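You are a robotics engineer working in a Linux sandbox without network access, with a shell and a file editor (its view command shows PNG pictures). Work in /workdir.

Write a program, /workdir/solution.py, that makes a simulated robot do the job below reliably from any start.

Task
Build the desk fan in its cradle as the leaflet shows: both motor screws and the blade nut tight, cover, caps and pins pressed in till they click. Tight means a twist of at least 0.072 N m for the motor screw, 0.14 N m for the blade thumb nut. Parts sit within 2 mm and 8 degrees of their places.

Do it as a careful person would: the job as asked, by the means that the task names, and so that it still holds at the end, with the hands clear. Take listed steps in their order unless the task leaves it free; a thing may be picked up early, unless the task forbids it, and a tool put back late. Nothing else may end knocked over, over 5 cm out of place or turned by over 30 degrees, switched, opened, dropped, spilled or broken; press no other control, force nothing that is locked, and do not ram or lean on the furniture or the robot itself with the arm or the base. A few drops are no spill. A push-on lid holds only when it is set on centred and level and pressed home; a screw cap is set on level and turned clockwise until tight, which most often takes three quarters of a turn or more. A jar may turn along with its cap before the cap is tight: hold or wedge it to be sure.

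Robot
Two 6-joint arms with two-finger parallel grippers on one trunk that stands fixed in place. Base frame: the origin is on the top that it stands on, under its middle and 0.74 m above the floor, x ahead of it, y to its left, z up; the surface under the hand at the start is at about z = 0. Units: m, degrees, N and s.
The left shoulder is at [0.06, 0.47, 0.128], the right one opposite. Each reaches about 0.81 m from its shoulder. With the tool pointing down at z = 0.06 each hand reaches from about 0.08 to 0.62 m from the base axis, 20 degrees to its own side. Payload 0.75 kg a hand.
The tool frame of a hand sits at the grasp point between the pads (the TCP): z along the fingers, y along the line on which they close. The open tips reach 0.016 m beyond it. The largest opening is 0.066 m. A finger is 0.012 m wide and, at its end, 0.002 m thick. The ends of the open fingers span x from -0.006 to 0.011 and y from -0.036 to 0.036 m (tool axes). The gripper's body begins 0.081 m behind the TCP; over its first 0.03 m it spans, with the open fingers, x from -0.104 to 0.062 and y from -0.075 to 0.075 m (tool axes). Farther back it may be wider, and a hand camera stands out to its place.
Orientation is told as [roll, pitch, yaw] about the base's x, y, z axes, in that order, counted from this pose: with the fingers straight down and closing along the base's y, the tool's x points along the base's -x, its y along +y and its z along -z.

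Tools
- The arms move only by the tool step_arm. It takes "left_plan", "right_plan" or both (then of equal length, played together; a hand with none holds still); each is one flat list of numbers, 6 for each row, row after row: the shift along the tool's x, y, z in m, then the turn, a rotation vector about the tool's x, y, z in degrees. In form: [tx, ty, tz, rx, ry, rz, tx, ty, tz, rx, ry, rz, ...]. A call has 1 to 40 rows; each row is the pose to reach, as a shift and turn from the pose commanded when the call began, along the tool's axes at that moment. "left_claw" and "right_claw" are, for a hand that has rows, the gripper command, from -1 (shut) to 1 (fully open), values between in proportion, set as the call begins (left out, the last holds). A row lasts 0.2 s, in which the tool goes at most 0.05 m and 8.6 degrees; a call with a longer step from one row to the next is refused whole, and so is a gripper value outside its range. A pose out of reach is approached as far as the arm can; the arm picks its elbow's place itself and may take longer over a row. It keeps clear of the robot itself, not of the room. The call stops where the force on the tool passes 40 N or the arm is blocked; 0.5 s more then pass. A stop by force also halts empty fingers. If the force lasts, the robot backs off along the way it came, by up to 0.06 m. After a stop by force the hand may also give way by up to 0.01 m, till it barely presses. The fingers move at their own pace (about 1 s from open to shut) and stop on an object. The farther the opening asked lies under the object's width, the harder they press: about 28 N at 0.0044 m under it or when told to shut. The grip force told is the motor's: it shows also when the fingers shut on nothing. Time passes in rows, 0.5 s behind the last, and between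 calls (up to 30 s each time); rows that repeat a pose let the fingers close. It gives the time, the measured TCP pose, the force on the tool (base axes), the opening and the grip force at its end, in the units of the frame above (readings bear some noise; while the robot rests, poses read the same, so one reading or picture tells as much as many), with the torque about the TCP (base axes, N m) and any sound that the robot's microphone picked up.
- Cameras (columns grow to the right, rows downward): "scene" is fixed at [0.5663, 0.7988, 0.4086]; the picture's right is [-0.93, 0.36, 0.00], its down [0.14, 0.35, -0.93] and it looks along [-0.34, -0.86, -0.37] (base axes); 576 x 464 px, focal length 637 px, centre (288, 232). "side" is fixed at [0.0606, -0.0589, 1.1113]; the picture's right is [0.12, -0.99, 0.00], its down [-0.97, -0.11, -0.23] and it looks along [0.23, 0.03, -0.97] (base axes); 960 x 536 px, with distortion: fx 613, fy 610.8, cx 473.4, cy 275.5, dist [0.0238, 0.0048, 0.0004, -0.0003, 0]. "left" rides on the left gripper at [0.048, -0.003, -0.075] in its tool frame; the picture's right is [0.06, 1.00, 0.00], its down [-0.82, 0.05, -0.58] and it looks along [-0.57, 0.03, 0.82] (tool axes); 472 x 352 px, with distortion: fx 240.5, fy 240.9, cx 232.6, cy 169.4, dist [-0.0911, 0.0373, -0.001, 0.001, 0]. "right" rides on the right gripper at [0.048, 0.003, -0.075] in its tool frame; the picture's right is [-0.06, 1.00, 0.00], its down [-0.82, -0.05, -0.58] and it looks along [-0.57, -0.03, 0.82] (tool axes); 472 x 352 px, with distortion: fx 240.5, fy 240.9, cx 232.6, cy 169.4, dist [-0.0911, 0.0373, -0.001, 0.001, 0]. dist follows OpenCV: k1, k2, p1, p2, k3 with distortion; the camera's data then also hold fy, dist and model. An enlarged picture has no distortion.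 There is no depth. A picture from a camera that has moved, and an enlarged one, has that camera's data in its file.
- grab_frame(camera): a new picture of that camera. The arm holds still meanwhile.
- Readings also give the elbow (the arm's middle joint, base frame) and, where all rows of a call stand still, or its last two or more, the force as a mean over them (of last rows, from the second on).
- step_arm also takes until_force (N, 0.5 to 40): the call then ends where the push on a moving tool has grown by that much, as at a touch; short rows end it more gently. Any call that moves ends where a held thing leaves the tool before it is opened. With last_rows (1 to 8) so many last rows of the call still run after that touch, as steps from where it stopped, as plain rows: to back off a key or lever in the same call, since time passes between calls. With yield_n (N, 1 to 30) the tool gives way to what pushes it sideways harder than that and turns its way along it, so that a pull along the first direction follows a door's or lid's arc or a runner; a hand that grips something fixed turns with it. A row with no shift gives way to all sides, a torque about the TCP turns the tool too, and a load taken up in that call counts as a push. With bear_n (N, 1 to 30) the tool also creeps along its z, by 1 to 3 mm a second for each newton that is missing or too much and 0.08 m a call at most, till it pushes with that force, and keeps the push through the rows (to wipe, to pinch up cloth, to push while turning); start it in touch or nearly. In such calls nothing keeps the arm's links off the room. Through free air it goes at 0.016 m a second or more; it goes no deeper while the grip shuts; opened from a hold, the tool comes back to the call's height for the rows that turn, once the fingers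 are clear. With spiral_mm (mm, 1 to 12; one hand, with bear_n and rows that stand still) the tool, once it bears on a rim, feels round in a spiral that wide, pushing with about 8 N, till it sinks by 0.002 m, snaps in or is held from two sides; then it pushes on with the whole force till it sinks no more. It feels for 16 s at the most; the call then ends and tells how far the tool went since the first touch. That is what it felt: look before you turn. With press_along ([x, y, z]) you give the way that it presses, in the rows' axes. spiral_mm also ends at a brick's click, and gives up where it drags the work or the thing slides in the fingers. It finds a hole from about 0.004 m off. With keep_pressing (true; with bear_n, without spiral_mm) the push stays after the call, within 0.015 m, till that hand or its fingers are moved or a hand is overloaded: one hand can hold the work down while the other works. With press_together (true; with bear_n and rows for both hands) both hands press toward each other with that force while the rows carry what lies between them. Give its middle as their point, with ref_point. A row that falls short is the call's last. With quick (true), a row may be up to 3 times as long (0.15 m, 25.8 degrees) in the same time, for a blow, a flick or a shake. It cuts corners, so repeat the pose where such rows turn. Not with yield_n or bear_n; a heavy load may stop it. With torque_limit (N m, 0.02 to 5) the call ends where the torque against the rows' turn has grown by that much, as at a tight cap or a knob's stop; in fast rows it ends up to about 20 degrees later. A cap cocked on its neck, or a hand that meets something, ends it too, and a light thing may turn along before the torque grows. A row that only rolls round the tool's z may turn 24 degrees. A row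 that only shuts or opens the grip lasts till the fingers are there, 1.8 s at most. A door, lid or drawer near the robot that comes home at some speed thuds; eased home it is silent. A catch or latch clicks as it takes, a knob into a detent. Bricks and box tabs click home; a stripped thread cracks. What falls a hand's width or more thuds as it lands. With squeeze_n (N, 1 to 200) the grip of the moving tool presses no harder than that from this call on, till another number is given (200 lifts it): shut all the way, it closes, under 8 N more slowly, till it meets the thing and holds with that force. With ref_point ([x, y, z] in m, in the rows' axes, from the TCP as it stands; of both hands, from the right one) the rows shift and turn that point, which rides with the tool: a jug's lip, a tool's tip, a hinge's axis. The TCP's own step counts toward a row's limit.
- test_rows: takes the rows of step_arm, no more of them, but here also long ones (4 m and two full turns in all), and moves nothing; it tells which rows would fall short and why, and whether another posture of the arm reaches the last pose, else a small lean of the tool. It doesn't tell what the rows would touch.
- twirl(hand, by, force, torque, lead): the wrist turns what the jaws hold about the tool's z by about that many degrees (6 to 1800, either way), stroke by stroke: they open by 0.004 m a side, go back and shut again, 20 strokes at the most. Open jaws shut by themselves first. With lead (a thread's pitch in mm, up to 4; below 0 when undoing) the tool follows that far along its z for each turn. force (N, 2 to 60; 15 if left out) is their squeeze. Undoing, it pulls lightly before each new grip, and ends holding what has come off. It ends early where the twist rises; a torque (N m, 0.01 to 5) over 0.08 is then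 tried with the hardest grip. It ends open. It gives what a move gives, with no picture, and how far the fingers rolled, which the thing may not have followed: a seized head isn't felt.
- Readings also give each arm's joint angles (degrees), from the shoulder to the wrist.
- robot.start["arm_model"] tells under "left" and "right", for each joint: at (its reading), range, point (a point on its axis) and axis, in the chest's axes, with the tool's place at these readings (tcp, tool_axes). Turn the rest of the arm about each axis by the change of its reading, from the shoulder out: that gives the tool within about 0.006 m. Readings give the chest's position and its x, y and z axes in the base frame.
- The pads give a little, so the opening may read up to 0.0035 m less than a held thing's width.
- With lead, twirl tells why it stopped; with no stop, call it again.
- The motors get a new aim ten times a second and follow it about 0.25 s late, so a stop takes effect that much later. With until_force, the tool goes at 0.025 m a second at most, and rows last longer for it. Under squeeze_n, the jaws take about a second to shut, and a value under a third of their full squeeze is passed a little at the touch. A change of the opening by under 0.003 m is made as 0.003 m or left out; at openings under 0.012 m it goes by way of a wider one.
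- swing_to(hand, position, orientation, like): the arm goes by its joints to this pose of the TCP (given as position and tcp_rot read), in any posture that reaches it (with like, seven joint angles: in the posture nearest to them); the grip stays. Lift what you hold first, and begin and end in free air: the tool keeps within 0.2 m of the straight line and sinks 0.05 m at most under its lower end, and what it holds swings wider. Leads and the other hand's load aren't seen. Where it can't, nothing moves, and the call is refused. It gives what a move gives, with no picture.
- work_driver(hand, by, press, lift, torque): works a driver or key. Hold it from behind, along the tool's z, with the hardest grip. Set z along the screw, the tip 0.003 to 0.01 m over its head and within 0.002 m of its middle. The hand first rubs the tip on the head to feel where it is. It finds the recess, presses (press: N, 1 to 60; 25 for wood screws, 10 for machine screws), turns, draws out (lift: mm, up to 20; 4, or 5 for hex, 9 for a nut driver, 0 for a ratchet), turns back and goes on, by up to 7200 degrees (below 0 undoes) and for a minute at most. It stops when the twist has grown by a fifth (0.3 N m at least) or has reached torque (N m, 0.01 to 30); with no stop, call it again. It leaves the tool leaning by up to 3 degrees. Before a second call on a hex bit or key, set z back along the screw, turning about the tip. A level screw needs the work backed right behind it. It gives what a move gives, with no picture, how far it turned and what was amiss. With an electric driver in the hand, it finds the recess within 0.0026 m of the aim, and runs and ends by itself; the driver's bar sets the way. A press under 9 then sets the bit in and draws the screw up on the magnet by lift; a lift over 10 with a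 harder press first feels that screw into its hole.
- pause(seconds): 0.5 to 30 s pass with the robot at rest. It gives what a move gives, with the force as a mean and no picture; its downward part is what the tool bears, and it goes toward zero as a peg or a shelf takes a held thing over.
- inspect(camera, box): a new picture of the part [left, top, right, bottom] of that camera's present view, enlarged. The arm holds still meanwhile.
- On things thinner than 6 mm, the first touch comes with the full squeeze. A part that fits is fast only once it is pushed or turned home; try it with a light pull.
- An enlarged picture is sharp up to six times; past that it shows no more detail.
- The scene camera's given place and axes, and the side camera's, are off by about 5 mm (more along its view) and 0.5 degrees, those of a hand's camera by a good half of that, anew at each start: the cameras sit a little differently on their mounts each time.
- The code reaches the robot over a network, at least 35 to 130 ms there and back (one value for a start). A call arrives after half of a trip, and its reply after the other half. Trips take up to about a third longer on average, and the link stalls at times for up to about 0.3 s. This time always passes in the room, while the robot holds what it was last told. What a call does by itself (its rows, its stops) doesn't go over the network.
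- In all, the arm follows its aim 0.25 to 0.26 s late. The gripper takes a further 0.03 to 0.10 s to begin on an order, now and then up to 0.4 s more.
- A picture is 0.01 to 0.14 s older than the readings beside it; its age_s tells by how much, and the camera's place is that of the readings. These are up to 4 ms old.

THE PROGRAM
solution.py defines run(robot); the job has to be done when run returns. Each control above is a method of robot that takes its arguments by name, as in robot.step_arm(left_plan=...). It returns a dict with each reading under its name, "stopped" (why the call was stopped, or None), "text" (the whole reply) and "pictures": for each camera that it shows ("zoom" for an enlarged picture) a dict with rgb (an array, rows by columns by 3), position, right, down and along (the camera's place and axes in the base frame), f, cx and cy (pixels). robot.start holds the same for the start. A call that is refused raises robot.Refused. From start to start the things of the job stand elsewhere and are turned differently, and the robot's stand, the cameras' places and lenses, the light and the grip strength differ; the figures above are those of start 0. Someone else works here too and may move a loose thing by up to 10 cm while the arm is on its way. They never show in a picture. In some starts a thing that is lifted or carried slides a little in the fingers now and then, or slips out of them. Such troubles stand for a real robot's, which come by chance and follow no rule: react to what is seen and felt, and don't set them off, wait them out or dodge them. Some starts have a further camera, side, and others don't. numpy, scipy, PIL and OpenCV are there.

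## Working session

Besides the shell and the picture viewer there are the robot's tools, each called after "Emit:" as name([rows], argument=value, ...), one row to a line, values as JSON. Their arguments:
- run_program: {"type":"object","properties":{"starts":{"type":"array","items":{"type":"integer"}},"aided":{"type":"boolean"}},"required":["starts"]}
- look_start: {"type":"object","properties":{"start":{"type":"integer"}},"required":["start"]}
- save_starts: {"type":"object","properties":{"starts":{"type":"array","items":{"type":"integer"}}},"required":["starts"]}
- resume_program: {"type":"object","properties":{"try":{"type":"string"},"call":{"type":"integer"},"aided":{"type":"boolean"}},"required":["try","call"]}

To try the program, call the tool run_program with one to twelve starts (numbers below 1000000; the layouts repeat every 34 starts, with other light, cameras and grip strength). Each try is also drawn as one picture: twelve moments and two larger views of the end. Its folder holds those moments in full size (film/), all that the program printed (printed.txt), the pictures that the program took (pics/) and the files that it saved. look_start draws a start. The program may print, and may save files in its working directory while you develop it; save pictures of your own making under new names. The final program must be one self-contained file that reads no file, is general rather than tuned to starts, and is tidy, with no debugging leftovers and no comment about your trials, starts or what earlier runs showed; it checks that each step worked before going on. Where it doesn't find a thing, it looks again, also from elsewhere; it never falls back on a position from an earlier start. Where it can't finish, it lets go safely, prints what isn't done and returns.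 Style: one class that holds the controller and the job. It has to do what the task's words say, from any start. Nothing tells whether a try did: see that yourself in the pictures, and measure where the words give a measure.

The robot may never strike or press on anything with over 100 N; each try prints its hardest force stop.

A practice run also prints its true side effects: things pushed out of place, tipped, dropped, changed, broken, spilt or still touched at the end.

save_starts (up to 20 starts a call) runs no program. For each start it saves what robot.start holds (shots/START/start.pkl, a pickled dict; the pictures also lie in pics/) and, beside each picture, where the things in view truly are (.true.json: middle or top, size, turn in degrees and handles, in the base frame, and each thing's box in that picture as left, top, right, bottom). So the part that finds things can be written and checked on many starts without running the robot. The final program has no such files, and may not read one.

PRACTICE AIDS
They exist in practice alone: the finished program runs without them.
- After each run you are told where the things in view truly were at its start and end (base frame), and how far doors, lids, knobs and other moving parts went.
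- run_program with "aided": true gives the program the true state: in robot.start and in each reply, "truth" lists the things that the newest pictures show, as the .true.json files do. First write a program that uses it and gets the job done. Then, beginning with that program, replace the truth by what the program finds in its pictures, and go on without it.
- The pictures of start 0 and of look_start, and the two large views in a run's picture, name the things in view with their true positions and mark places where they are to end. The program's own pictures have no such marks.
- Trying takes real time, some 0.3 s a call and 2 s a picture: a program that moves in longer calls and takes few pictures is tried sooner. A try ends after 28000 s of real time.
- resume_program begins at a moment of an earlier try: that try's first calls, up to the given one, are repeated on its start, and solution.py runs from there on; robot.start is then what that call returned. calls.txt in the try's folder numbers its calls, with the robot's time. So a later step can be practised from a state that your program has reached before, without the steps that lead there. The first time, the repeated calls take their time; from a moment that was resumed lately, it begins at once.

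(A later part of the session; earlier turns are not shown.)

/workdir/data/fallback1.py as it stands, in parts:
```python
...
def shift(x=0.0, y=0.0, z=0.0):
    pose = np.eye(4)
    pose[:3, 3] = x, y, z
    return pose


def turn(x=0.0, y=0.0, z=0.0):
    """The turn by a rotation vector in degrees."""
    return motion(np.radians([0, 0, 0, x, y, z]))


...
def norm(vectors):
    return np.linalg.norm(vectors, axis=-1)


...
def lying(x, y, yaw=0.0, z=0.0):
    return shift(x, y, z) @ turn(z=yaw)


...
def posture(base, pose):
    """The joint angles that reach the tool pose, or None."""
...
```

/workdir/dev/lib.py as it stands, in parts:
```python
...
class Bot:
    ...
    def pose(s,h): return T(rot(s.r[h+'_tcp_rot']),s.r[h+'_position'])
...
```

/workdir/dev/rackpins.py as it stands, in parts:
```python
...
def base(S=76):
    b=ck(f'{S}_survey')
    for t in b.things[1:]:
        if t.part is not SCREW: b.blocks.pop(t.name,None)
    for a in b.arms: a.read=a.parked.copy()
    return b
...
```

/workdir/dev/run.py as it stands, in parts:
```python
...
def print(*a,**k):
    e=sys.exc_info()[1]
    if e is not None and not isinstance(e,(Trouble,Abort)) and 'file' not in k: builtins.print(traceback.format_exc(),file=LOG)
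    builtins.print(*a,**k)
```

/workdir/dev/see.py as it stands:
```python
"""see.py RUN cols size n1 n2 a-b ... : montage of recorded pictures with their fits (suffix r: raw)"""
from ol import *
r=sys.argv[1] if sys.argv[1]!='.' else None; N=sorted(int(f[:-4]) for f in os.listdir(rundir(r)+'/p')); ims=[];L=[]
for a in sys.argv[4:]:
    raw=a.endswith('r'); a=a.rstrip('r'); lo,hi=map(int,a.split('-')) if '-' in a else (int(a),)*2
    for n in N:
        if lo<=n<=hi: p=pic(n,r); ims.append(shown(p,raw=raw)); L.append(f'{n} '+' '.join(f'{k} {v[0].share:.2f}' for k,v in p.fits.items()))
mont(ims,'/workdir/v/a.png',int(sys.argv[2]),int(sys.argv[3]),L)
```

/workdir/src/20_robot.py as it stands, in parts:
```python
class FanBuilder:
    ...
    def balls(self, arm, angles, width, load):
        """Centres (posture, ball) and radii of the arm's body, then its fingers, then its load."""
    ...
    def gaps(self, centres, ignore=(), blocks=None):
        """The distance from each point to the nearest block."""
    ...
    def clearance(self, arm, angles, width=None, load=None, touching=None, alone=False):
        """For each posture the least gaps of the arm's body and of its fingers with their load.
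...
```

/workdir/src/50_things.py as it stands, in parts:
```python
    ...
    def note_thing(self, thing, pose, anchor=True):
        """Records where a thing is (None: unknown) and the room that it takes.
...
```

Emit:
run_program(starts=[103,104,105,106,107,108], aided=true)

```text
start 103: the program ran to its end; ended at 4036 s after 1713 calls; force stops 0; side effects: none; picture: runs/085_start103/film.png
truly, at the start (base frame, m): desk fan housing middle [0.197, 0.221, 0.024], turned -19.0 degrees; eared motor middle [0.348, 0.182, 0.023], turned -71.0 degrees; fan rotor middle [0.57, -0.429, 0.005], turned 65.0 degrees; battery pack middle [0.546, 0.35, 0.009], turned 100.0 degrees; speed board middle [0.336, -0.227, 0.014], turned -30.0 degrees; front guard middle [0.209, -0.287, 0.014], turned -11.0 degrees; motor screw middle [0.45, 0.015, 0.03], turned 0.0 degrees; push pin middle [0.477, -0.142, 0.008], turned 115.0 degrees; push pin middle [0.188, -0.044, 0.005], turned 44.0 degrees; push pin middle [0.416, -0.031, 0.005], turned -124.0 degrees; push pin middle [0.384, -0.469, 0.005], turned 9.0 degrees; blade thumb nut middle [0.481, 0.251, 0.007], turned -35.0 degrees; battery cover middle [0.238, -0.506, 0.01], turned 38.0 degrees; speed wheel cap middle [0.475, -0.211, 0.007], turned -153.0 degrees; hub cap middle [0.411, -0.257, 0.005], turned -68.0 degrees; electric cross screwdriver middle [0.312, 0.379, 0.159], turned 0.0 degrees
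truly, at the end (base frame, m): desk fan housing middle [0.316, -0.044, 0.032], turned 0.0 degrees; eared motor middle [0.316, -0.015, 0.034], turned 0.0 degrees; fan rotor middle [0.57, -0.429, 0.005], turned 65.0 degrees; battery pack middle [0.546, 0.35, 0.009], turned 100.0 degrees; speed board middle [0.336, -0.227, 0.014], turned -30.0 degrees; front guard middle [0.209, -0.287, 0.014], turned -11.0 degrees; motor screw middle [0.45, 0.015, 0.03], turned 0.0 degrees; push pin middle [0.477, -0.142, 0.008], turned 115.0 degrees; push pin middle [0.188, -0.044, 0.005], turned 44.0 degrees; push pin middle [0.176, 0.031, 0.005], turned 42.0 degrees; push pin middle [0.384, -0.469, 0.005], turned 9.0 degrees; blade thumb nut middle [0.481, 0.251, 0.007], turned -35.0 degrees; battery cover middle [0.238, -0.506, 0.01], turned 38.0 degrees; speed wheel cap middle [0.475, -0.211, 0.007], turned -153.0 degrees; hub cap middle [0.411, -0.257, 0.005], turned -68.0 degrees; electric cross screwdriver middle [0.312, 0.379, 0.159], turned 0.0 degrees
truly, parts that move: way bar (green end pushed in: it drives in; red: o slides from -5 (shut) to 5 (open) mm: 5 at the start, 5 to 5 on the way, 5 at the end; electric cross screwdriver shaft turns from 0 (shut) to 360 (open) degrees: 0 at the start, 0 to 0 on the way, 0 at the end
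484 s: test drop of housing
616 s: the motor isn't held
773 s: test drop of motor screw
1222 s: the fingers can't get at the motor screw
1681 s: the fingers can't get at the motor screw
3048 s: no way to take the motor screw to its place
3612 s: the fingers can't get at the motor screw
4036 s: the fingers can't get at the motor screw
085_start103 last ck ['motor:397']
(*arguments, **options)
  File "fan", line 2102, in fit_in
    arm, place = self.mount(thing, guide, spots, entry, proud)
  File "fan", line 2064, in mount
    self.stand_up(thing)
  File "/workdir/dev/run.py", line 149, in g
    log('>>',name,*show(s,*a,**k)); return f(s,*a,**k)
  File "fan", line 1887, in stand_up
    way = self.fetch(thing, seats, ["rack"])
  File "fan", line 1931, in fetch
    self.set_aside(thing, seats, touching)
  File "/workdir/dev/run.py", line 149, in g
    log('>>',name,*show(s,*a,**k)); return f(s,*a,**k)
  File "fan", line 1873, in set_aside
    raise Trouble(f"the fingers can't get at the {thing.part.name}")
run.Trouble: the fingers can't get at the motor screw

start 104: the program ran to its end; ended at 2213 s after 1367 calls; force stops 0; side effects: none; picture: runs/085_start104/film.png
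truly, at the start (base frame, m): desk fan housing middle [0.214, 0.204, 0.024], turned 5.0 degrees; eared motor middle [0.487, 0.27, 0.023], turned -60.0 degrees; fan rotor middle [0.464, -0.356, 0.005], turned -3.0 degrees; battery pack middle [0.351, 0.125, 0.009], turned -19.0 degrees; speed board middle [0.402, -0.189, 0.014], turned -28.0 degrees; front guard middle [0.164, -0.274, 0.014], turned 139.0 degrees; motor screw middle [0.45, 0.055, 0.03], turned 0.0 degrees; push pin middle [0.465, 0.121, 0.005], turned 151.0 degrees; push pin middle [0.468, -0.167, 0.008], turned -153.0 degrees; push pin middle [0.463, 0.157, 0.005], turned -88.0 degrees; push pin middle [0.41, -0.243, 0.005], turned 22.0 degrees; blade thumb nut middle [0.384, 0.202, 0.007], turned -156.0 degrees; battery cover middle [0.314, -0.458, 0.01], turned -84.0 degrees; speed wheel cap middle [0.203, -0.527, 0.007], turned 68.0 degrees; hub cap middle [0.564, -0.352, 0.005], turned 19.0 degrees; electric cross screwdriver middle [0.312, 0.379, 0.159], turned 0.0 degrees
truly, at the end (base frame, m): desk fan housing middle [0.316, -0.045, 0.032], turned 0.0 degrees; eared motor middle [0.316, -0.017, 0.034], turned 179.0 degrees; fan rotor middle [0.315, -0.018, 0.043], turned 66.0 degrees; battery pack middle [0.287, -0.119, 0.055], turned -180.0 degrees; front guard middle [0.316, -0.016, 0.063], turned -90.0 degrees; motor screw middle [0.342, -0.016, 0.028], turned -19.0 degrees; push pin middle [0.465, 0.121, 0.005], turned 151.0 degrees; push pin middle [0.468, -0.167, 0.008], turned -153.0 degrees; push pin middle [0.463, 0.157, 0.005], turned -88.0 degrees; push pin middle [0.41, -0.243, 0.005], turned 22.0 degrees; blade thumb nut middle [0.316, -0.017, 0.055], turned -91.0 degrees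; battery cover middle [0.316, -0.116, 0.059], turned 0.0 degrees; speed wheel cap middle [0.355, -0.117, 0.075], turned -90.0 degrees; hub cap middle [0.564, -0.352, 0.005], turned 19.0 degrees; desk fan leaflet middle [0.627, -0.008, 0.133], turned -91.0 degrees; way bar (green end pushed in: it drives in; red: o middle [0.312, 0.376, 0.109], slid to 0.005 (shut -0.005, open 0.005)
truly, parts that move: way bar (green end pushed in: it drives in; red: o slides from -5 (shut) to 5 (open) mm: 5 at the start, 5 to 5 on the way, 5 at the end; electric cross screwdriver shaft turns from 0 (shut) to 360 (open) degrees: 0 at the start, -4786.7 to 0 on the way, -4786.7 at the end
677 s: test drop of motor
769 s: something holds the left arm back
829 s: something holds the right arm back
975 s: the fingers missed the tipped motor
1795 s: the speed board isn't where it was
2132 s: test drop of front guard
085_start104 last ck ['guard:1367']

start 105: the program ran to its end; ended at 1834 s after 1086 calls; force stops 0; side effects: none; picture: runs/085_start105/film.png
truly, at the start (base frame, m): desk fan housing middle [0.245, 0.151, 0.024], turned -88.0 degrees; eared motor middle [0.226, 0.296, 0.023], turned 30.0 degrees; fan rotor middle [0.548, -0.392, 0.005], turned 161.0 degrees; battery pack middle [0.511, 0.302, 0.009], turned 45.0 degrees; speed board middle [0.093, -0.159, 0.014], turned 66.0 degrees; front guard middle [0.26, -0.266, 0.014], turned 1.0 degrees; motor screw middle [0.4, 0.055, 0.03], turned 0.0 degrees; motor screw middle [0.4, 0.015, 0.03], turned 0.0 degrees; push pin middle [0.374, -0.239, 0.005], turned 40.0 degrees; push pin middle [0.343, -0.169, 0.005], turned -103.0 degrees; push pin middle [0.291, 0.016, 0.013], turned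 -44.0 degrees; push pin middle [0.465, -0.358, 0.005], turned -68.0 degrees; blade thumb nut middle [0.416, 0.192, 0.007], turned -46.0 degrees; battery cover middle [0.267, -0.4, 0.01], turned 0.0 degrees; speed wheel cap middle [0.264, -0.484, 0.007], turned -7.0 degrees; hub cap middle [0.391, -0.377, 0.005], turned 110.0 degrees
truly, at the end (base frame, m): desk fan housing middle [0.267, -0.045, 0.032], turned 0.0 degrees; eared motor middle [0.266, -0.016, 0.034], turned 2.0 degrees; fan rotor middle [0.266, -0.018, 0.043], turned 80.0 degrees; battery pack middle [0.238, -0.119, 0.055], turned -180.0 degrees; speed board middle [0.093, -0.159, 0.014], turned 66.0 degrees; front guard middle [0.26, -0.266, 0.014], turned 1.0 degrees; motor screw middle [0.293, -0.016, 0.028], turned 129.0 degrees; motor screw middle [0.241, -0.016, 0.028], turned -89.0 degrees; push pin middle [0.374, -0.239, 0.005], turned 40.0 degrees; push pin middle [0.343, -0.169, 0.005], turned -103.0 degrees; push pin middle [0.126, 0.001, 0.005], turned 58.0 degrees; push pin middle [0.465, -0.358, 0.005], turned -68.0 degrees; blade thumb nut middle [0.266, -0.016, 0.055], turned 12.0 degrees; battery cover middle [0.267, -0.4, 0.01], turned 0.0 degrees; speed wheel cap middle [0.264, -0.484, 0.007], turned -7.0 degrees; hub cap middle [0.391, -0.377, 0.005], turned 110.0 degrees
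501 s: test drop of housing
686 s: test drop of motor screw
1037 s: the fingers can't get at the motor screw
1732 s: test drop of battery
085_start105 last ck ['battery:1086']

start 106: the program ran to its end; ended at 1595 s after 1050 calls; force stops 0; side effects: none; picture: runs/085_start106/film.png
truly, at the start (base frame, m): desk fan housing middle [0.255, 0.249, 0.024], turned 52.0 degrees; eared motor middle [0.213, 0.005, 0.023], turned 113.0 degrees; fan rotor middle [0.503, -0.311, 0.005], turned 28.0 degrees; battery pack middle [0.431, 0.301, 0.009], turned 33.0 degrees; speed board middle [0.115, -0.357, 0.014], turned 12.0 degrees; front guard middle [0.32, -0.301, 0.014], turned -87.0 degrees; motor screw middle [0.45, 0.105, 0.03], turned 0.0 degrees; motor screw middle [0.45, 0.065, 0.03], turned 0.0 degrees; push pin middle [0.387, -0.179, 0.005], turned -43.0 degrees; push pin middle [0.313, -0.06, 0.013], turned 67.0 degrees; push pin middle [0.213, -0.162, 0.005], turned -69.0 degrees; push pin middle [0.466, 0.215, 0.005], turned 54.0 degrees; blade thumb nut middle [0.428, 0.187, 0.007], turned 115.0 degrees; battery cover middle [0.5, -0.484, 0.01], turned -109.0 degrees; speed wheel cap middle [0.312, -0.473, 0.007], turned 66.0 degrees; hub cap middle [0.214, -0.469, 0.005], turned 53.0 degrees
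truly, at the end (base frame, m): desk fan housing middle [0.317, 0.005, 0.032], turned 0.0 degrees; eared motor middle [0.317, 0.035, 0.034], turned 180.0 degrees; fan rotor middle [0.318, 0.034, 0.043], turned 161.0 degrees; battery pack middle [0.288, -0.065, 0.055], turned 0.0 degrees; speed board middle [0.356, -0.066, 0.064], turned -180.0 degrees; front guard middle [0.317, 0.034, 0.063], turned 0.0 degrees; motor screw middle [0.343, 0.035, 0.028], turned -146.0 degrees; motor screw middle [0.291, 0.034, 0.028], turned -43.0 degrees; push pin middle [0.387, -0.179, 0.005], turned -43.0 degrees; push pin middle [0.15, -0.025, 0.005], turned -59.0 degrees; push pin middle [0.213, -0.162, 0.005], turned -69.0 degrees; push pin middle [0.466, 0.215, 0.005], turned 54.0 degrees; blade thumb nut middle [0.317, 0.035, 0.055], turned -164.0 degrees; battery cover middle [0.317, -0.065, 0.059], turned 0.0 degrees; speed wheel cap middle [0.356, -0.066, 0.075], turned 49.0 degrees; hub cap middle [0.214, -0.469, 0.005], turned 53.0 degrees
530 s: test drop of motor
1504 s: test drop of front guard
085_start106 last ck ['guard:1050']

start 107: the program ran to its end; ended at 4200 s after 1978 calls; force stops 0; side effects: none; picture: runs/085_start107/film.png
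truly, at the start (base frame, m): desk fan housing middle [0.185, 0.204, 0.024], turned 61.0 degrees; eared motor middle [0.203, -0.015, 0.023], turned 95.0 degrees; fan rotor middle [0.533, -0.358, 0.005], turned 110.0 degrees; battery pack middle [0.549, 0.274, 0.009], turned 50.0 degrees; speed board middle [0.397, -0.226, 0.014], turned -54.0 degrees; front guard middle [0.136, -0.197, 0.014], turned -141.0 degrees; motor screw middle [0.45, 0.055, 0.03], turned 0.0 degrees; push pin middle [0.272, -0.04, 0.013], turned -72.0 degrees; push pin middle [0.318, -0.262, 0.005], turned -94.0 degrees; push pin middle [0.453, -0.278, 0.005], turned 177.0 degrees; push pin middle [0.327, -0.295, 0.005], turned -84.0 degrees; blade thumb nut middle [0.446, 0.133, 0.007], turned 83.0 degrees; battery cover middle [0.208, -0.532, 0.01], turned -120.0 degrees; speed wheel cap middle [0.359, -0.491, 0.007], turned -148.0 degrees; hub cap middle [0.348, -0.405, 0.005], turned -113.0 degrees; electric cross screwdriver middle [0.312, 0.379, 0.159], turned 0.0 degrees
truly, at the end (base frame, m): desk fan housing middle [0.316, -0.045, 0.032], turned 0.0 degrees; eared motor middle [0.316, -0.017, 0.034], turned 180.0 degrees; fan rotor middle [0.533, -0.358, 0.005], turned 110.0 degrees; battery pack middle [0.549, 0.274, 0.009], turned 50.0 degrees; speed board middle [0.397, -0.226, 0.014], turned -54.0 degrees; front guard middle [0.136, -0.197, 0.014], turned -141.0 degrees; motor screw middle [0.276, -0.045, 0.014], turned -80.0 degrees; motor screw middle [0.45, 0.015, 0.03], turned 0.0 degrees; push pin middle [0.146, 0.046, 0.005], turned -30.0 degrees; push pin middle [0.318, -0.262, 0.005], turned -94.0 degrees; push pin middle [0.453, -0.278, 0.005], turned 177.0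 degrees; push pin middle [0.327, -0.295, 0.005], turned -84.0 degrees; blade thumb nut middle [0.446, 0.133, 0.007], turned 83.0 degrees; battery cover middle [0.208, -0.532, 0.01], turned -120.0 degrees; speed wheel cap middle [0.359, -0.491, 0.007], turned -148.0 degrees; hub cap middle [0.348, -0.405, 0.005], turned -113.0 degrees
truly, parts that move: way bar (green end pushed in: it drives in; red: o slides from -5 (shut) to 5 (open) mm: 5 at the start, 5 to 5 on the way, 5 at the end; electric cross screwdriver shaft turns from 0 (shut) to 360 (open) degrees: 0 at the start, 0 to 0 on the way, 0 at the end
475 s: test drop of housing
671 s: test drop of motor screw
3417 s: the fingers can't get at the motor screw
3780 s: the fingers can't get at the motor screw
3798 s: the fingers can't get at the motor screw
3856 s: the fingers can't get at the motor screw
4200 s: the fingers can't get at the motor screw
085_start107 last ck ['motor:361']
(*arguments, **options)
  File "fan", line 2102, in fit_in
    arm, place = self.mount(thing, guide, spots, entry, proud)
  File "fan", line 2064, in mount
    self.stand_up(thing)
  File "/workdir/dev/run.py", line 149, in g
    log('>>',name,*show(s,*a,**k)); return f(s,*a,**k)
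  File "fan", line 1887, in stand_up
    way = self.fetch(thing, seats, ["rack"])
  File "fan", line 1931, in fetch
    self.set_aside(thing, seats, touching)
  File "/workdir/dev/run.py", line 149, in g
    log('>>',name,*show(s,*a,**k)); return f(s,*a,**k)
  File "fan", line 1873, in set_aside
    raise Trouble(f"the fingers can't get at the {thing.part.name}")
run.Trouble: the fingers can't get at the motor screw

start 108: the program ran to its end; ended at 1293 s after 754 calls; force stops 0; side effects: none; picture: runs/085_start108/film.png
truly, at the start (base frame, m): desk fan housing middle [0.254, 0.204, 0.024], turned 21.0 degrees; eared motor middle [0.475, 0.242, 0.023], turned -55.0 degrees; fan rotor middle [0.552, -0.421, 0.005], turned 166.0 degrees; battery pack middle [0.518, 0.38, 0.009], turned -119.0 degrees; speed board middle [0.403, -0.409, 0.014], turned -91.0 degrees; front guard middle [0.335, -0.299, 0.014], turned 0.0 degrees; motor screw middle [0.45, 0.015, 0.03], turned 0.0 degrees; push pin middle [0.546, -0.361, 0.005], turned -104.0 degrees; push pin middle [0.266, -0.107, 0.013], turned -55.0 degrees; push pin middle [0.51, -0.306, 0.005], turned -153.0 degrees; push pin middle [0.48, 0.066, 0.007], turned 68.0 degrees; blade thumb nut middle [0.598, 0.221, 0.007], turned -79.0 degrees; battery cover middle [0.233, -0.463, 0.01], turned 126.0 degrees; speed wheel cap middle [0.444, -0.285, 0.007], turned -173.0 degrees; hub cap middle [0.12, -0.175, 0.005], turned 153.0 degrees; electric cross screwdriver middle [0.312, 0.379, 0.159], turned 0.0 degrees
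truly, at the end (base frame, m): desk fan housing middle [0.318, -0.044, 0.032], turned 0.0 degrees; eared motor middle [0.318, -0.015, 0.034], turned -1.0 degrees; fan rotor middle [0.319, -0.015, 0.043], turned -179.0 degrees; battery pack middle [0.518, 0.38, 0.009], turned -119.0 degrees; speed board middle [0.403, -0.409, 0.014], turned -91.0 degrees; front guard middle [0.335, -0.299, 0.014], turned 0.0 degrees; push pin middle [0.545, -0.36, 0.005], turned -104.0 degrees; push pin middle [0.176, -0.001, 0.005], turned -94.0 degrees; push pin middle [0.51, -0.306, 0.005], turned -153.0 degrees; push pin middle [0.48, 0.066, 0.007], turned 68.0 degrees; blade thumb nut middle [0.673, 0.235, 0.007], turned -79.0 degrees; battery cover middle [0.233, -0.463, 0.01], turned 126.0 degrees; speed wheel cap middle [0.444, -0.285, 0.007], turned -173.0 degrees; hub cap middle [0.12, -0.175, 0.005], turned 153.0 degrees; boxed spare switch middle [0.641, 0.297, 0.02], turned -88.0 degrees; boxed spare switch middle [0.703, 0.296, 0.02], turned -92.0 degrees
truly, parts that move: way bar (green end pushed in: it drives in; red: o slides from -5 (shut) to 5 (open) mm: 5 at the start, 5 to 5 on the way, 5 at the end; electric cross screwdriver shaft turns from 0 (shut) to 360 (open) degrees: 0 at the start, 0 to 0 on the way, 0 at the end
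590 s: test drop of motor
1064 s: the blade nut isn't where it was
1254 s: the fingers can't get at the blade nut
1265 s: the fingers can't get at the blade nut
1274 s: the fingers can't get at the blade nut
1284 s: the fingers can't get at the blade nut
1292 s: the fingers can't get at the blade nut
085_start108 last ck ['rotor:641']
 job(robot,limit=12,until='guard')
  File "/workdir/dev/run.py", line 163, in job
    log('=====',name); step()
  File "fan", line 2263, in <lambda>
    "blade nut": lambda: self.persist(the(NUT), self.screw_nut),
  File "fan", line 1999, in persist
    return step(*arguments, **options)
  File "fan", line 2200, in screw_nut
    way = self.fetch(nut, seats, fan)
  File "fan", line 1931, in fetch
    self.set_aside(thing, seats, touching)
  File "/workdir/dev/run.py", line 149, in g
    log('>>',name,*show(s,*a,**k)); return f(s,*a,**k)
  File "fan", line 1873, in set_aside
    raise Trouble(f"the fingers can't get at the {thing.part.name}")
run.Trouble: the fingers can't get at the blade nut
```

```bash
cd /workdir; grep -H "isn't held\|leaves\|left the\|slip" runs/0[5-8]*/log.txt | grep -v "test drop" | cut -c1-170 | sed 's/runs.//; s/.log.txt//' | head -50; dev/lt 085_start108 "isn't where it was" 3 14
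```

```text
054_start5:    raise Trouble(f"the {part.name} isn't held well")
054_start5:run.Trouble: the push pin isn't held well
061_start5:[1622 2182s 1162r] STOPPED step_arm stopped in row 6 (left hand): the held thing left the tool; the commanded pose is now the measured one
061_start5:[1622 2182s 1162r] TROUBLE stopped in row 6 (left hand): the held thing left the tool; the commanded pose is now the measured one
064_start12:[610 916s 776r] STOPPED step_arm stopped in row 10 (right hand): the held thing left the tool; the commanded pose is now the measured one
064_start12:[610 916s 776r] TROUBLE stopped in row 10 (right hand): the held thing left the tool; the commanded pose is now the measured one
065_start1:[843 1203s 782r] STOPPED step_arm stopped in row 5 (right hand): the held thing left the tool; the commanded pose is now the measured one
065_start1:[843 1203s 782r] TROUBLE stopped in row 5 (right hand): the held thing left the tool; the commanded pose is now the measured one
065_start6:[347 621s 476r] STOPPED step_arm stopped in row 6 (left hand): the held thing left the tool; the commanded pose is now the measured one
065_start6:[347 621s 476r] TROUBLE stopped in row 6 (left hand): the held thing left the tool; the commanded pose is now the measured one
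069_start11:[436 857s 539r] STOPPED step_arm stopped in row 3 (left hand): the held thing left the tool; the commanded pose is now the measured one
069_start11:[436 857s 539r] TROUBLE stopped in row 3 (left hand): the held thing left the tool; the commanded pose is now the measured one
069_start13:[380 717s 454r] STOPPED step_arm stopped in row 4 (left hand): the held thing left the tool; the commanded pose is now the measured one
069_start13:[380 717s 454r] TROUBLE stopped in row 4 (left hand): the held thing left the tool; the commanded pose is now the measured one
069_start13:[400 743s 463r] STOPPED step_arm stopped in row 6 (left hand): the held thing left the tool; the commanded pose is now the measured one
069_start13:[400 743s 463r] TROUBLE stopped in row 6 (left hand): the held thing left the tool; the commanded pose is now the measured one
069_start13:[797 1316s 751r] STOPPED step_arm stopped in row 20 (right hand): the held thing left the tool; the commanded pose is now the measured one
069_start13:[797 1316s 751r] TROUBLE stopped in row 20 (right hand): the held thing left the tool; the commanded pose is now the measured one
079_start54:[239 416s 373r] STOPPED step_arm stopped in row 5 (left hand): the held thing left the tool; the commanded pose is now the measured one
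079_start54:[239 416s 373r] TROUBLE stopped in row 5 (left hand): the held thing left the tool; the commanded pose is now the measured one
079_start54:[1011 1490s 1193r] STOPPED step_arm stopped in row 6 (right hand): the held thing left the tool; the commanded pose is now the measured one
079_start54:[1011 1490s 1193r] TROUBLE stopped in row 6 (right hand): the held thing left the tool; the commanded pose is now the measured one
079_start57:[705 1095s 834r] STOPPED step_arm stopped in row 4 (left hand): the held thing left the tool; the commanded pose is now the measured one
079_start57:[705 1095s 834r] TROUBLE stopped in row 4 (left hand): the held thing left the tool; the commanded pose is now the measured one
081_start71:[980 1447s 997r] STOPPED step_arm stopped in row 7 (right hand): the held thing left the tool; the commanded pose is now the measured one
081_start71:[980 1447s 997r] TROUBLE stopped in row 7 (right hand): the held thing left the tool; the commanded pose is now the measured one
084_start77:[796 1254s 871r] STOPPED step_arm stopped in row 5 (right hand): the held thing left the tool; the commanded pose is now the measured one
084_start77:[796 1254s 871r] TROUBLE stopped in row 5 (right hand): the held thing left the tool; the commanded pose is now the measured one
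085_start103:[331 616s 578r] TROUBLE the motor isn't held
[641 1045s] >> set_aside blade nut 9
[641 1045s] >> pick blade nut 9 left rough lean 30 at [281.43 266.04 0.41]
[655 1064s] locate blade nut 9 False share 0.00 ex 0.00 n 0 moved [0. 0. 0. 0. 0. 0.] ERR [-74.6 -14. 0.4]
[655 1064s] TROUBLE the blade nut isn't where it was
[655 1064s] >> recover
[659 1070s] >> find blade nut 9
[662 1074s] locate blade nut 9 False share 0.00 ex 0.00 n 0 moved [0. 0. 0. 0. 0. 0.] ERR [-74.6 -14. 0.4]
[664 1076s] locate blade nut 9 False share 0.00 ex 0.00 n 0 moved [0. 0. 0. 0. 0. 0.] ERR [-74.6 -14. 0.4]
[669 1090s] examine [281. 266.] [0] (12,) like 0.03 -> None
[675 1105s] settle 0.16
[685 1114s] settle 0.12
[689 1114s] changes blade nut 9 []
[695 1142s] examine [281. 266.] [0] (35, np.False_) like 0.13 -> None
[700 1152s] detect blade nut [356.36 280.12 0.4 -0.06 -0.07 29.46]
[701 1160s] examine [356. 280.] [0] () like 0.00 -> None
[706 1173s] examine [191. 128.] [0] () like 0.20 -> None
[710 1184s] examine [304. 396.] [44.] () like 0.27 -> None
[714 1194s] examine [232. 174.] [68.] () like 0.26 -> None
```

View /workdir/runs/085_start108/film.png

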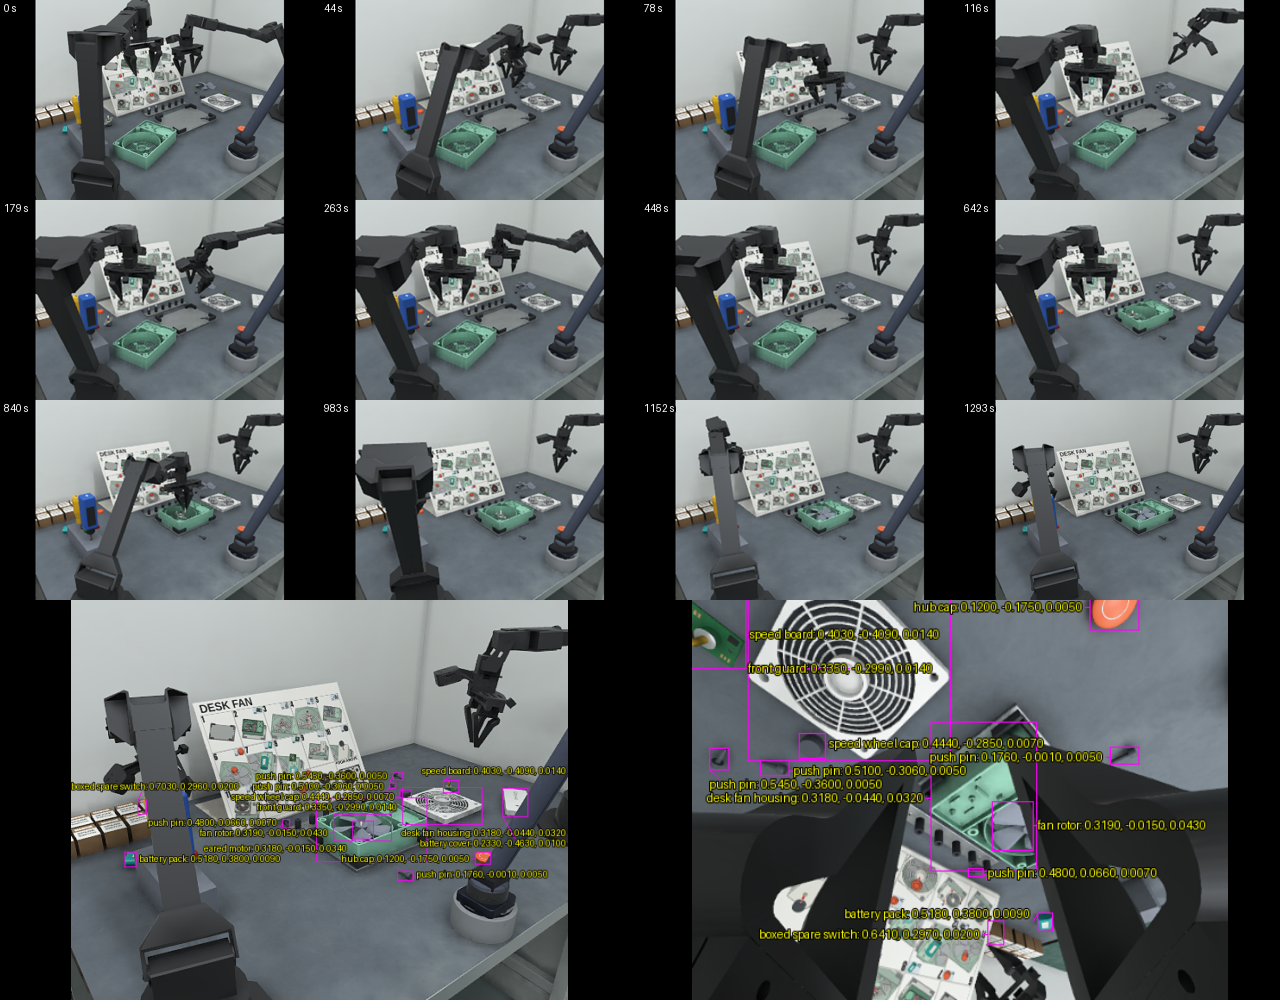

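```bash
cd /workdir; dev/lt 085_start108 "examine \[232. 174" 0 16; cat dev/py; cd dev; ./py <<'E'
b=ck('108_rotor')
print(b.blocks['leaflet'][[0,3,6,12]]); print(b.blocks['spares']); print(b.left.base[:3,3])
E
```

```text
[714 1194s] examine [232. 174.] [68.] () like 0.26 -> None
[718 1204s] examine [198. 142.] [26.] () like 0.23 -> None
[722 1213s] examine [194. 134.] [10.] () like 0.24 -> None
[726 1223s] examine [204. 158.] [54.] () like 0.24 -> None
[741 1236s] detect blade nut [356.6 281.01 0.45 -0.14 -0.05 29.07]
[746 1254s] examine [357. 281.] [0] () like 0.75 -> blade nut [356.1 280.7 10.17] tilt 0 yaw -7 ERR [0.1 0.7 1.9]
[746 1254s] >> set_aside blade nut 9
[746 1254s] plan_shove None
[746 1254s] TROUBLE the fingers can't get at the blade nut
[746 1254s] >> recover
[746 1254s] >> find blade nut 9
[748 1265s] locate blade nut 9 True share 0.83 ex 0.70 n 116 moved [-0.31 -0.43 1.43 -1.56 -0.37 4.03] ERR [-0.1 0.3 3.3]
[748 1265s] >> set_aside blade nut 9
[748 1265s] plan_shove None
[748 1265s] TROUBLE the fingers can't get at the blade nut
[748 1265s] >> recover
[748 1265s] >> find blade nut 9
#!/bin/bash
# runs python from stdin inside dev with ol imported
cd /workdir/dev; (echo "from ol import *"; cat) > /workdir/dev/_t.py; python3 /workdir/dev/_t.py "$@"
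[[303.08  20.63   1.56 102.   213.     0.    26.  ]
 [321.08  21.12   1.56  84.   213.     0.    88.4 ]
 [339.07  21.61   1.56  66.   213.     0.   150.8 ]
 [375.06  22.59   1.56  30.   213.     0.   275.6 ]]
[[359. 456.   0.  63. 143.   0.  44.]]
[-0.25  0.52  0.13]
```

```bash
cd /workdir/dev; ./py <<'E'
b=ck('108_rotor')
nut=b.the(NUT); b.note_thing(nut,lying(.356,.281,-7))
print([(t.name,np.round(t.pose[:2,3]/MM)) for t in b.things if t.pose is not None and norm(t.pose[:2,3]-nut.pose[:2,3])<.25])
arm=b.left
res=[]
for az in range(0,360,10):
  for lean in range(0,81,5):
    for spin in range(0,360,15):
      ends=shift(.356,.281,.008)@turn(z=az)@turn(y=lean)@turn(z=spin)
      tool=ends@DOWN@shift(*-FINGER_ENDS)
      q=posture(arm.base,tool)
      if q is None: continue
      body,f=b.clearance(arm,[q],.0325,None,[nut.name],True)
      res.append((body[0]/MM,f[0]/MM,az,lean,spin,*np.degrees(q)))
res=np.array(res); print(len(res)); 
print(np.round(res[np.argsort(-res[:,0])[:12]]))
r=res[res[:,4]%180==0]; print(np.round(r[np.argsort(-r[:,0])[:8]]))
E
```

```text
[('battery 6', array([201., 424.])), ('blade nut 9', array([356., 281.]))]
2885
[[  12.   -9.  150.   35.  330.  -20.   45.   68.  -11.   33. -131.]
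 [  11.  -14.  150.   35.  345.  -20.   45.   68.  -11.   33. -146.]
 [  10.   -5.  150.   35.  315.  -20.   45.   67.  -11.   34. -116.]
 [   9.  -17.  150.   35.  285.  -20.   45.   67.  -11.   34.  -86.]
 [   9.  -20.  150.   35.  270.  -20.   45.   67.  -11.   34.  -71.]
 [   9.  -21.  140.   35.   15.  -18.   46.   65.  -21.   38. -158.]
 [   8.  -19.  140.   35.    0.  -18.   46.   65.  -21.   38. -143.]
 [   8.  -14.  140.   35.  345.  -18.   46.   65.  -22.   38. -128.]
 [   8.   -9.  150.   35.  300.  -20.   45.   67.  -11.   34. -101.]
 [   8.  -22.  160.   40.  255.  -22.   43.   73.    2.   24.  -78.]
 [   8.  -18.  140.   35.  300.  -17.   47.   64.  -21.   38.  -83.]
 [   7.  -22.  140.   35.  285.  -17.   47.   64.  -21.   38.  -68.]]
[[   8.  -19.  140.   35.    0.  -18.   46.   65.  -21.   38. -143.]
 [   3.  -18.  150.   35.    0.  -20.   45.   68.  -11.   33. -162.]
 [   3.  -18.  150.   40.  180.  -20.   44.   72.  -16.   26.   23.]
 [   3.  -20.  150.   40.    0.  -20.   43.   74.  -17.   25. -156.]
 [   2.  -22.  130.   40.    0.  -15.   47.   66.  -37.   39. -120.]
 [   2.  -22.  140.   40.    0.  -17.   45.   71.  -31.   31. -134.]
 [   1.  -19.  130.   35.    0.  -16.   49.   61.  -28.   44. -129.]
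 [   1.  -16.  150.   35.  180.  -20.   46.   66.  -11.   35.   18.]]
```

```bash
cd /workdir/dev; ./py <<'E'
b=ck('108_rotor')
nut=b.the(NUT); b.note_thing(nut,lying(.356,.281,-7))
arm=b.left
def rep(az,lean,spin,w=.0325,z=.008):
    tool=shift(.356,.281,z)@turn(z=az)@turn(y=lean)@turn(z=spin)@DOWN@shift(*-FINGER_ENDS)
    q=posture(arm.base,tool)
    if q is None: print(az,lean,spin,'noreach'); return
    c,r=b.balls(arm,[q],w,None); out=[]
    for n,bl in b.blocks.items():
        g=b.gaps(c[0],blocks=bl)-r
        if g.min()<.02 and n not in (nut.name,'left base'): out.append((n,int(g.argmin()),round(g.min()/MM)))
    print(az,lean,spin,np.round(np.degrees(q)),out)
print(len(BODY))
for az in (120,140,160,180):
  for lean in (20,35,50):
    for spin in (0,180,90,270): rep(az,lean,spin)
print(b.blocks['spares'],b.blocks['back wall'])
E
```

```text
34
120 20 0 [ -17.   65.   23.  -14.   77. -135.] [('back wall', 19, 12), ('leaflet', 25, 14), ('spares', 79, -11), ('stand', 5, -43), ('electric driver 0', 4, -41)]
120 20 180 noreach
120 20 90 [-18.  65.  23. -14.  78. 134.] [('leaflet', 18, 2), ('spares', 81, -16), ('stand', 5, -43), ('electric driver 0', 4, -41)]
120 20 270 noreach
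120 35 0 [ -14.   52.   54.  -31.   53. -119.] [('spares', 79, -19), ('stand', 6, -5), ('electric driver 0', 4, -15)]
120 35 180 [-14.  53.  52. -31.  54.  60.] [('leaflet', 28, 11), ('spares', 54, -16), ('stand', 6, -5), ('electric driver 0', 4, -18)]
120 35 90 [-14.  52.  54. -31.  53. 151.] [('spares', 81, -21), ('stand', 6, -4), ('electric driver 0', 4, -14)]
120 35 270 [-14.  53.  51. -31.  54. -29.] [('back wall', 28, -8), ('spares', 52, -24), ('stand', 6, -5), ('electric driver 0', 4, -19)]
120 50 0 [-11.  49.  67. -59.  43. -92.] [('spares', 79, -25), ('stand', 6, -7), ('battery 6', 33, 11), ('electric driver 0', 4, 3)]
120 50 180 [-11.  50.  66. -58.  44.  86.] [('spares', 25, -29), ('stand', 6, -6), ('electric driver 0', 4, 3)]
120 50 90 noreach
120 50 270 [-11.  50.  66. -58.  44.  -3.] [('back wall', 28, 6), ('spares', 55, -36), ('stand', 6, -6), ('electric driver 0', 4, 1)]
140 20 0 [ -20.   57.   39.   -8.   66. -157.] [('leaflet', 24, 1), ('spares', 79, -11), ('stand', 5, -10), ('electric driver 0', 4, -41)]
140 20 180 [-20.  60.  34.  -8.  68.  23.] [('back wall', 29, 2), ('leaflet', 28, -17), ('spares', 54, -9), ('stand', 5, -19), ('electric driver 0', 4, -51)]
140 20 90 [-20.  58.  37.  -8.  66. 113.] [('leaflet', 29, -19), ('spares', 81, -9), ('stand', 5, -12), ('electric driver 0', 4, -44)]
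140 20 270 [-19.  59.  35.  -8.  67. -67.] [('back wall', 28, 9), ('leaflet', 19, 8), ('spares', 52, -13), ('stand', 5, -17), ('electric driver 0', 4, -48)]
140 35 0 [ -18.   46.   65.  -21.   38. -143.] [('leaflet', 24, 17), ('spares', 79, -19), ('stand', 6, 8), ('electric driver 0', 4, 12)]
140 35 180 [-18.  47.  63. -21.  39.  36.] [('leaflet', 28, 11), ('spares', 54, -16), ('stand', 6, 8), ('electric driver 0', 4, 9)]
140 35 90 [-18.  46.  65. -21.  38. 126.] [('leaflet', 29, -5), ('spares', 84, -20), ('stand', 6, 9), ('electric driver 0', 4, 11)]
140 35 270 [-17.  47.  64. -21.  39. -54.] [('spares', 55, -20), ('stand', 6, 7), ('electric driver 0', 4, 9)]
140 50 0 [ -16.   43.   80.  -63.   21. -101.] [('spares', 79, -24), ('stand', 7, -16), ('battery 6', 33, -3), ('electric driver 0', 5, 12)]
140 50 180 [-16.  43.  79. -61.  22.  76.] [('spares', 54, -22), ('stand', 7, -13), ('electric driver 0', 5, 13)]
140 50 90 noreach
140 50 270 [-16.  43.  79. -62.  22. -13.] [('spares', 55, -33), ('stand', 7, -14), ('electric driver 0', 5, 12)]
160 20 0 noreach
160 20 180 [-22.  58.  38.   1.  65.  -1.] [('back wall', 29, -4), ('leaflet', 13, -21), ('spares', 54, -9), ('stand', 5, -7), ('electric driver 0', 4, -42)]
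160 20 90 [-22.  57.  40.   1.  64.  88.] [('leaflet', 29, -40), ('spares', 84, -4), ('stand', 5, -3), ('electric driver 0', 4, -37)]
160 20 270 [-22.  57.  40.   1.  64. -91.] [('leaflet', 25, -6), ('spares', 55, -6), ('stand', 5, -4), ('electric driver 0', 4, -37)]
160 35 0 noreach
160 35 180 [-22.  45.  66.   2.  33.  -3.] [('leaflet', 13, -12), ('spares', 54, -14), ('stand', 6, 16), ('electric driver 0', 5, 13)]
160 35 90 [-23.  45.  67.   2.  33.  87.] [('leaflet', 29, -26), ('spares', 87, -12), ('stand', 6, 17), ('electric driver 0', 5, 13)]
160 35 270 [-22.  45.  68.   1.  33. -92.] [('leaflet', 25, 1), ('spares', 55, -15), ('stand', 6, 16), ('electric driver 0', 5, 13)]
160 50 0 noreach
160 50 180 noreach
160 50 90 noreach
160 50 270 noreach
180 20 0 [-25.  58.  38.   9.  66. 154.] [('leaflet', 24, -33), ('spares', 79, -5), ('stand', 5, 2), ('electric driver 0', 4, -43)]
180 20 180 [-24.  60.  33.   9.  69. -25.] [('back wall', 28, -4), ('leaflet', 13, -33), ('spares', 54, -5), ('stand', 5, -4), ('electric driver 0', 4, -53)]
180 20 90 [-25.  59.  34.   9.  68.  64.] [('leaflet', 29, -61), ('spares', 84, 11), ('stand', 5, -1), ('electric driver 0', 4, -50)]
180 20 270 [ -24.   58.   36.    9.   67. -116.] [('leaflet', 25, -20), ('spares', 55, 5), ('stand', 5, -1), ('electric driver 0', 4, -46)]
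180 35 0 [-27.  47.  64.  24.  39. 139.] [('leaflet', 24, -33), ('spares', 82, -11), ('electric driver 0', 4, 10)]
180 35 180 [-27.  47.  62.  23.  40. -39.] [('leaflet', 13, -33), ('spares', 57, -8), ('electric driver 0', 4, 6)]
180 35 90 [-27.  47.  63.  23.  40.  50.] [('leaflet', 29, -43), ('spares', 87, 8), ('electric driver 0', 4, 7)]
180 35 270 [ -26.   47.   64.   23.   39. -130.] [('leaflet', 25, -20), ('spares', 58, 2), ('electric driver 0', 4, 9)]
180 50 0 [-29.  44.  79.  64.  24. 100.] [('leaflet', 24, -32), ('spares', 82, -12), ('electric driver 0', 5, 14)]
180 50 180 [-29.  44.  78.  61.  24. -78.] [('leaflet', 13, -32), ('spares', 57, -12), ('electric driver 0', 5, 14)]
180 50 90 [-29.  44.  78.  62.  24.  11.] [('leaflet', 29, -33), ('spares', 25, 5), ('electric driver 0', 5, 14)]
180 50 270 noreach
[[359. 456.   0.  63. 143.   0.  44.]] [[ 925.    0.    0.  500. 1500.    0. 2000.]]
```

```bash
cd /workdir/dev; python3 see.py 085_start108 3 470 742-748 >/dev/null; ls ../runs/085_start108/p | tail -12
```

```text
0735.pkl
0736.pkl
0738.pkl
0739.pkl
0740.pkl
0741.pkl
0744.pkl
0746.pkl
0748.pkl
0750.pkl
0752.pkl
0754.pkl
```

View /workdir/v/a.png

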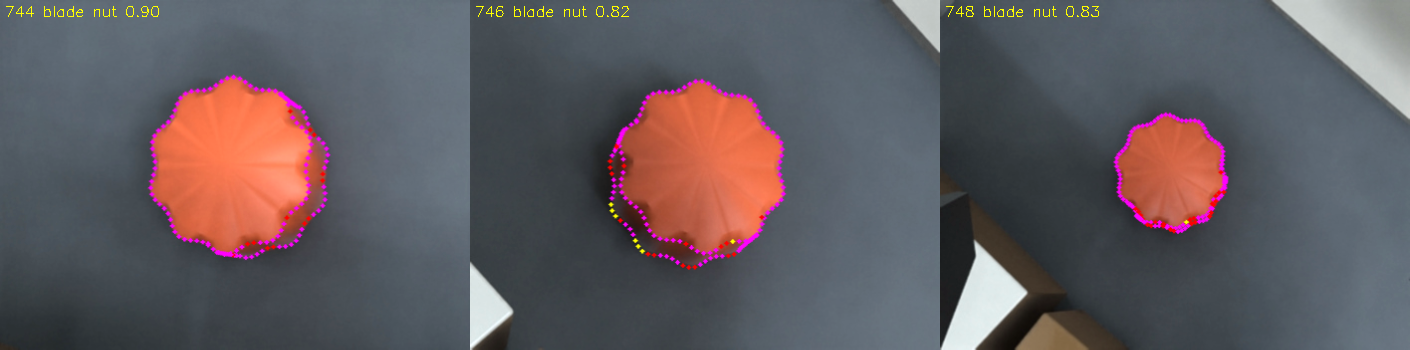

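```bash
cd /workdir; for f in runs/0[5-8]*/log.txt; do grep -B1 -H "isn't where it was" $f | grep "locate" | head -2 | sed 's/runs.//; s/.log.txt//; s/share.*ERR/ERR/' ; done | cut -c1-150; ls runs | grep -c start; ls -d runs/0[6-8]* | wc -l
```

```text
058_start5-[619 934s 511r] locate battery 6 False share 0.54 n 65 moved [-0.37  0.89 -0.71  0.   -0.01 -4.93]
063_start21-[275 459s 305r] locate motor 5 False share 0.27 n 80 moved [ 0.31 -0.1  -0.8  -0.09  0.05 -0.76]
064_start12-[980 1455s 1082r] locate push pin 16 False ERR [-16.1   0.9   4.8]
064_start21-[611 922s 772r] locate battery 6 False ERR [84. 22.  0.]
065_start1-[999 1443s 906r] locate push pin 15 False ERR [-9.6 92.   0. ]
065_start2-[780 1178s 796r] locate speed board 7 False ERR [98.2  5.6  0.5]
065_start2-[1044 1421s 919r] locate speed wheel cap 10 False ERR [261.4 169.3  -0. ]
065_start4-[895 1291s 843r] locate push pin 14 False ERR [ 59.4 158.6   0. ]
069_start15-[713 1124s 651r] locate battery 6 False ERR [-24. -65.   0.]
069_start16-[963 1450s 897r] locate blade nut 9 False ERR [54.  72.6  0.6]
071_start16-[356 568s 2r] locate electric driver 0 False share 0.21 ex 0.17 n 48 moved [-0.27 -0.91 -2.27  0.16 -0.1  -0.  ]
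071_start16-[364 577s 4r] locate electric driver 0 False share 0.14 ex 0.11 n 32 moved [-3.91  0.06 -0.45 -0.07 -0.13  1.23]
072_start16-[498 774s 96r] locate blade nut 9 False ERR [54.  72.6  0.6]
076_start20-[1174 2026s 1319r] locate battery cover 3 False ERR [-36.2  13.9  -6.4]
076_start20-[1183 2040s 1325r] locate battery cover 3 False ERR [-36.6  14.2  -5.6]
076_start22-[975 1787s 1150r] locate speed board 7 False ERR [ 2.5 54.9  0.3]
078_start46-[1129 2106s 2040r] locate push pin 16 False ERR [ -1.4 -20.3  -6.8]
078_start57-[465 963s 1412r] locate electric driver 0 False share 0.40 ex 0.28 n 110 moved [ 1.11 -1.3  -1.17 -0.17  0.24 -1.63]
078_start57-[468 966s 1414r] locate electric driver 0 False share 0.40 ex 0.30 n 109 moved [ 1.71 -0.77 -1.68 -0.11  0.14 -0.57]
079_start54-[288 509s 455r] locate motor 5 False ERR [-48.   46.7   0.4]
081_start70-[564 979s 756r] locate rotor 4 False ERR [54.8 72.2  0.5]
081_start71-[691 1029s 771r] locate battery 6 False ERR [ 42.4 -89.1  -0.2]
081_start73-[451 879s 666r] locate motor screw 11 False ERR [ 0.1  0.  -0.5]
081_start75-[593 881s 671r] locate blade nut 9 False ERR [-29.9 -39.1   1.1]
084_start82-[1013 1669s 1099r] locate speed board 7 False ERR [ 9.9 65.9  0.3]
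084_start85-[1053 1660s 1111r] locate push pin 14 False ERR [-49.8  72.2   0. ]
085_start104-[1118 1795s 1386r] locate speed board 7 False ERR [-77.   43.    0.4]
085_start108-[655 1064s 791r] locate blade nut 9 False ERR [-74.6 -14.    0.4]
161
85
```

```bash
cd /workdir; cat dev/ring.py | head -40; ls ck | sed 's/_.*//' | sort -n | uniq | tr '\n' ' '; cat dev/truths.py | head -30
```

```text
from ol import *
import time
b=ck('56_survey'); rng=np.random.default_rng(int(sys.argv[1]))
keep=b.things[0]
for t in b.things[1:]: b.blocks.pop(t.name,None)
for a in b.arms: a.read=a.parked.copy()
base=b.right.base[:2,3]
for P in eval(sys.argv[2]):
    t=b.the(P)
    for k in range(int(sys.argv[3])):
        for _ in range(1000):
            ang=rng.uniform(-45,120); d=rng.uniform(100,175); yaw=rng.uniform(0,360)
            X=lying(*(base+d*MM*np.array([np.cos(ang*DEG),np.sin(ang*DEG)])),yaw)
            if P is PIN: X=X@shift(z=.005)@turn(y=80)@shift(z=-.016)
            pts=apply(X,P.model.points)
            g=b.gaps(pts*(1,1,0),blocks=b.blocks['right base'][:1]).min()/MM
            if 6<g<22 and pts[:,1].min()>-.56: break
        b.note_thing(t,X); t.tried=[]
        c=min((p[0] for p in b.picks(t,True)),default=np.inf); s=''
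        if c>AWKWARD:
            t0=time.time(); w=b.plan_shove(t); s='NONE' if w is None else f'shove {w.cost:.0f} open {w.opening/MM:.0f} lean {180-tilt(w.start):.0f} run {norm(w.end[:3,3]-w.start[:3,3])/MM:.0f} ({time.time()-t0:.0f}s)'
        print(P.name,f'ang {ang:.0f} d {d:.0f} gap {g:.0f} yaw {yaw:.0f} pick {c:.0f}',s,flush=True)
        b.blocks.pop(t.name)
0 index.txt 1 2 3 4 5 6 7 9 10 11 12 13 14 15 16 17 18 19 20 21 22 23 34 40 43 44 45 46 47 48 52 54 56 57 69 70 71 72 73 75 76 77 82 83 84 85 87 89 103 104 105 106 107 108 import json,glob,numpy as np
def truth(S):
    out={}
    for f in glob.glob(f'/workdir/shots/{S%34}/pics/*.true.json'):
        for t in json.load(open(f))['things']: out[(t['name'],tuple(t['centre']))]=t
    T=list(out.values()); scr=[t for t in T if t['name']=='motor screw']
    if not scr: scr=[dict(centre=[.45,.055,0]),0][:1]*2
    off=np.array([scr[0]['centre'][0]-.133,max(t['centre'][1] for t in scr)-.1,0])
    if len(scr)==1 and off[1]<-.06: off[1]+=.04
    for t in T: t['w']=np.array(t['centre'])-off
    return T,off
```

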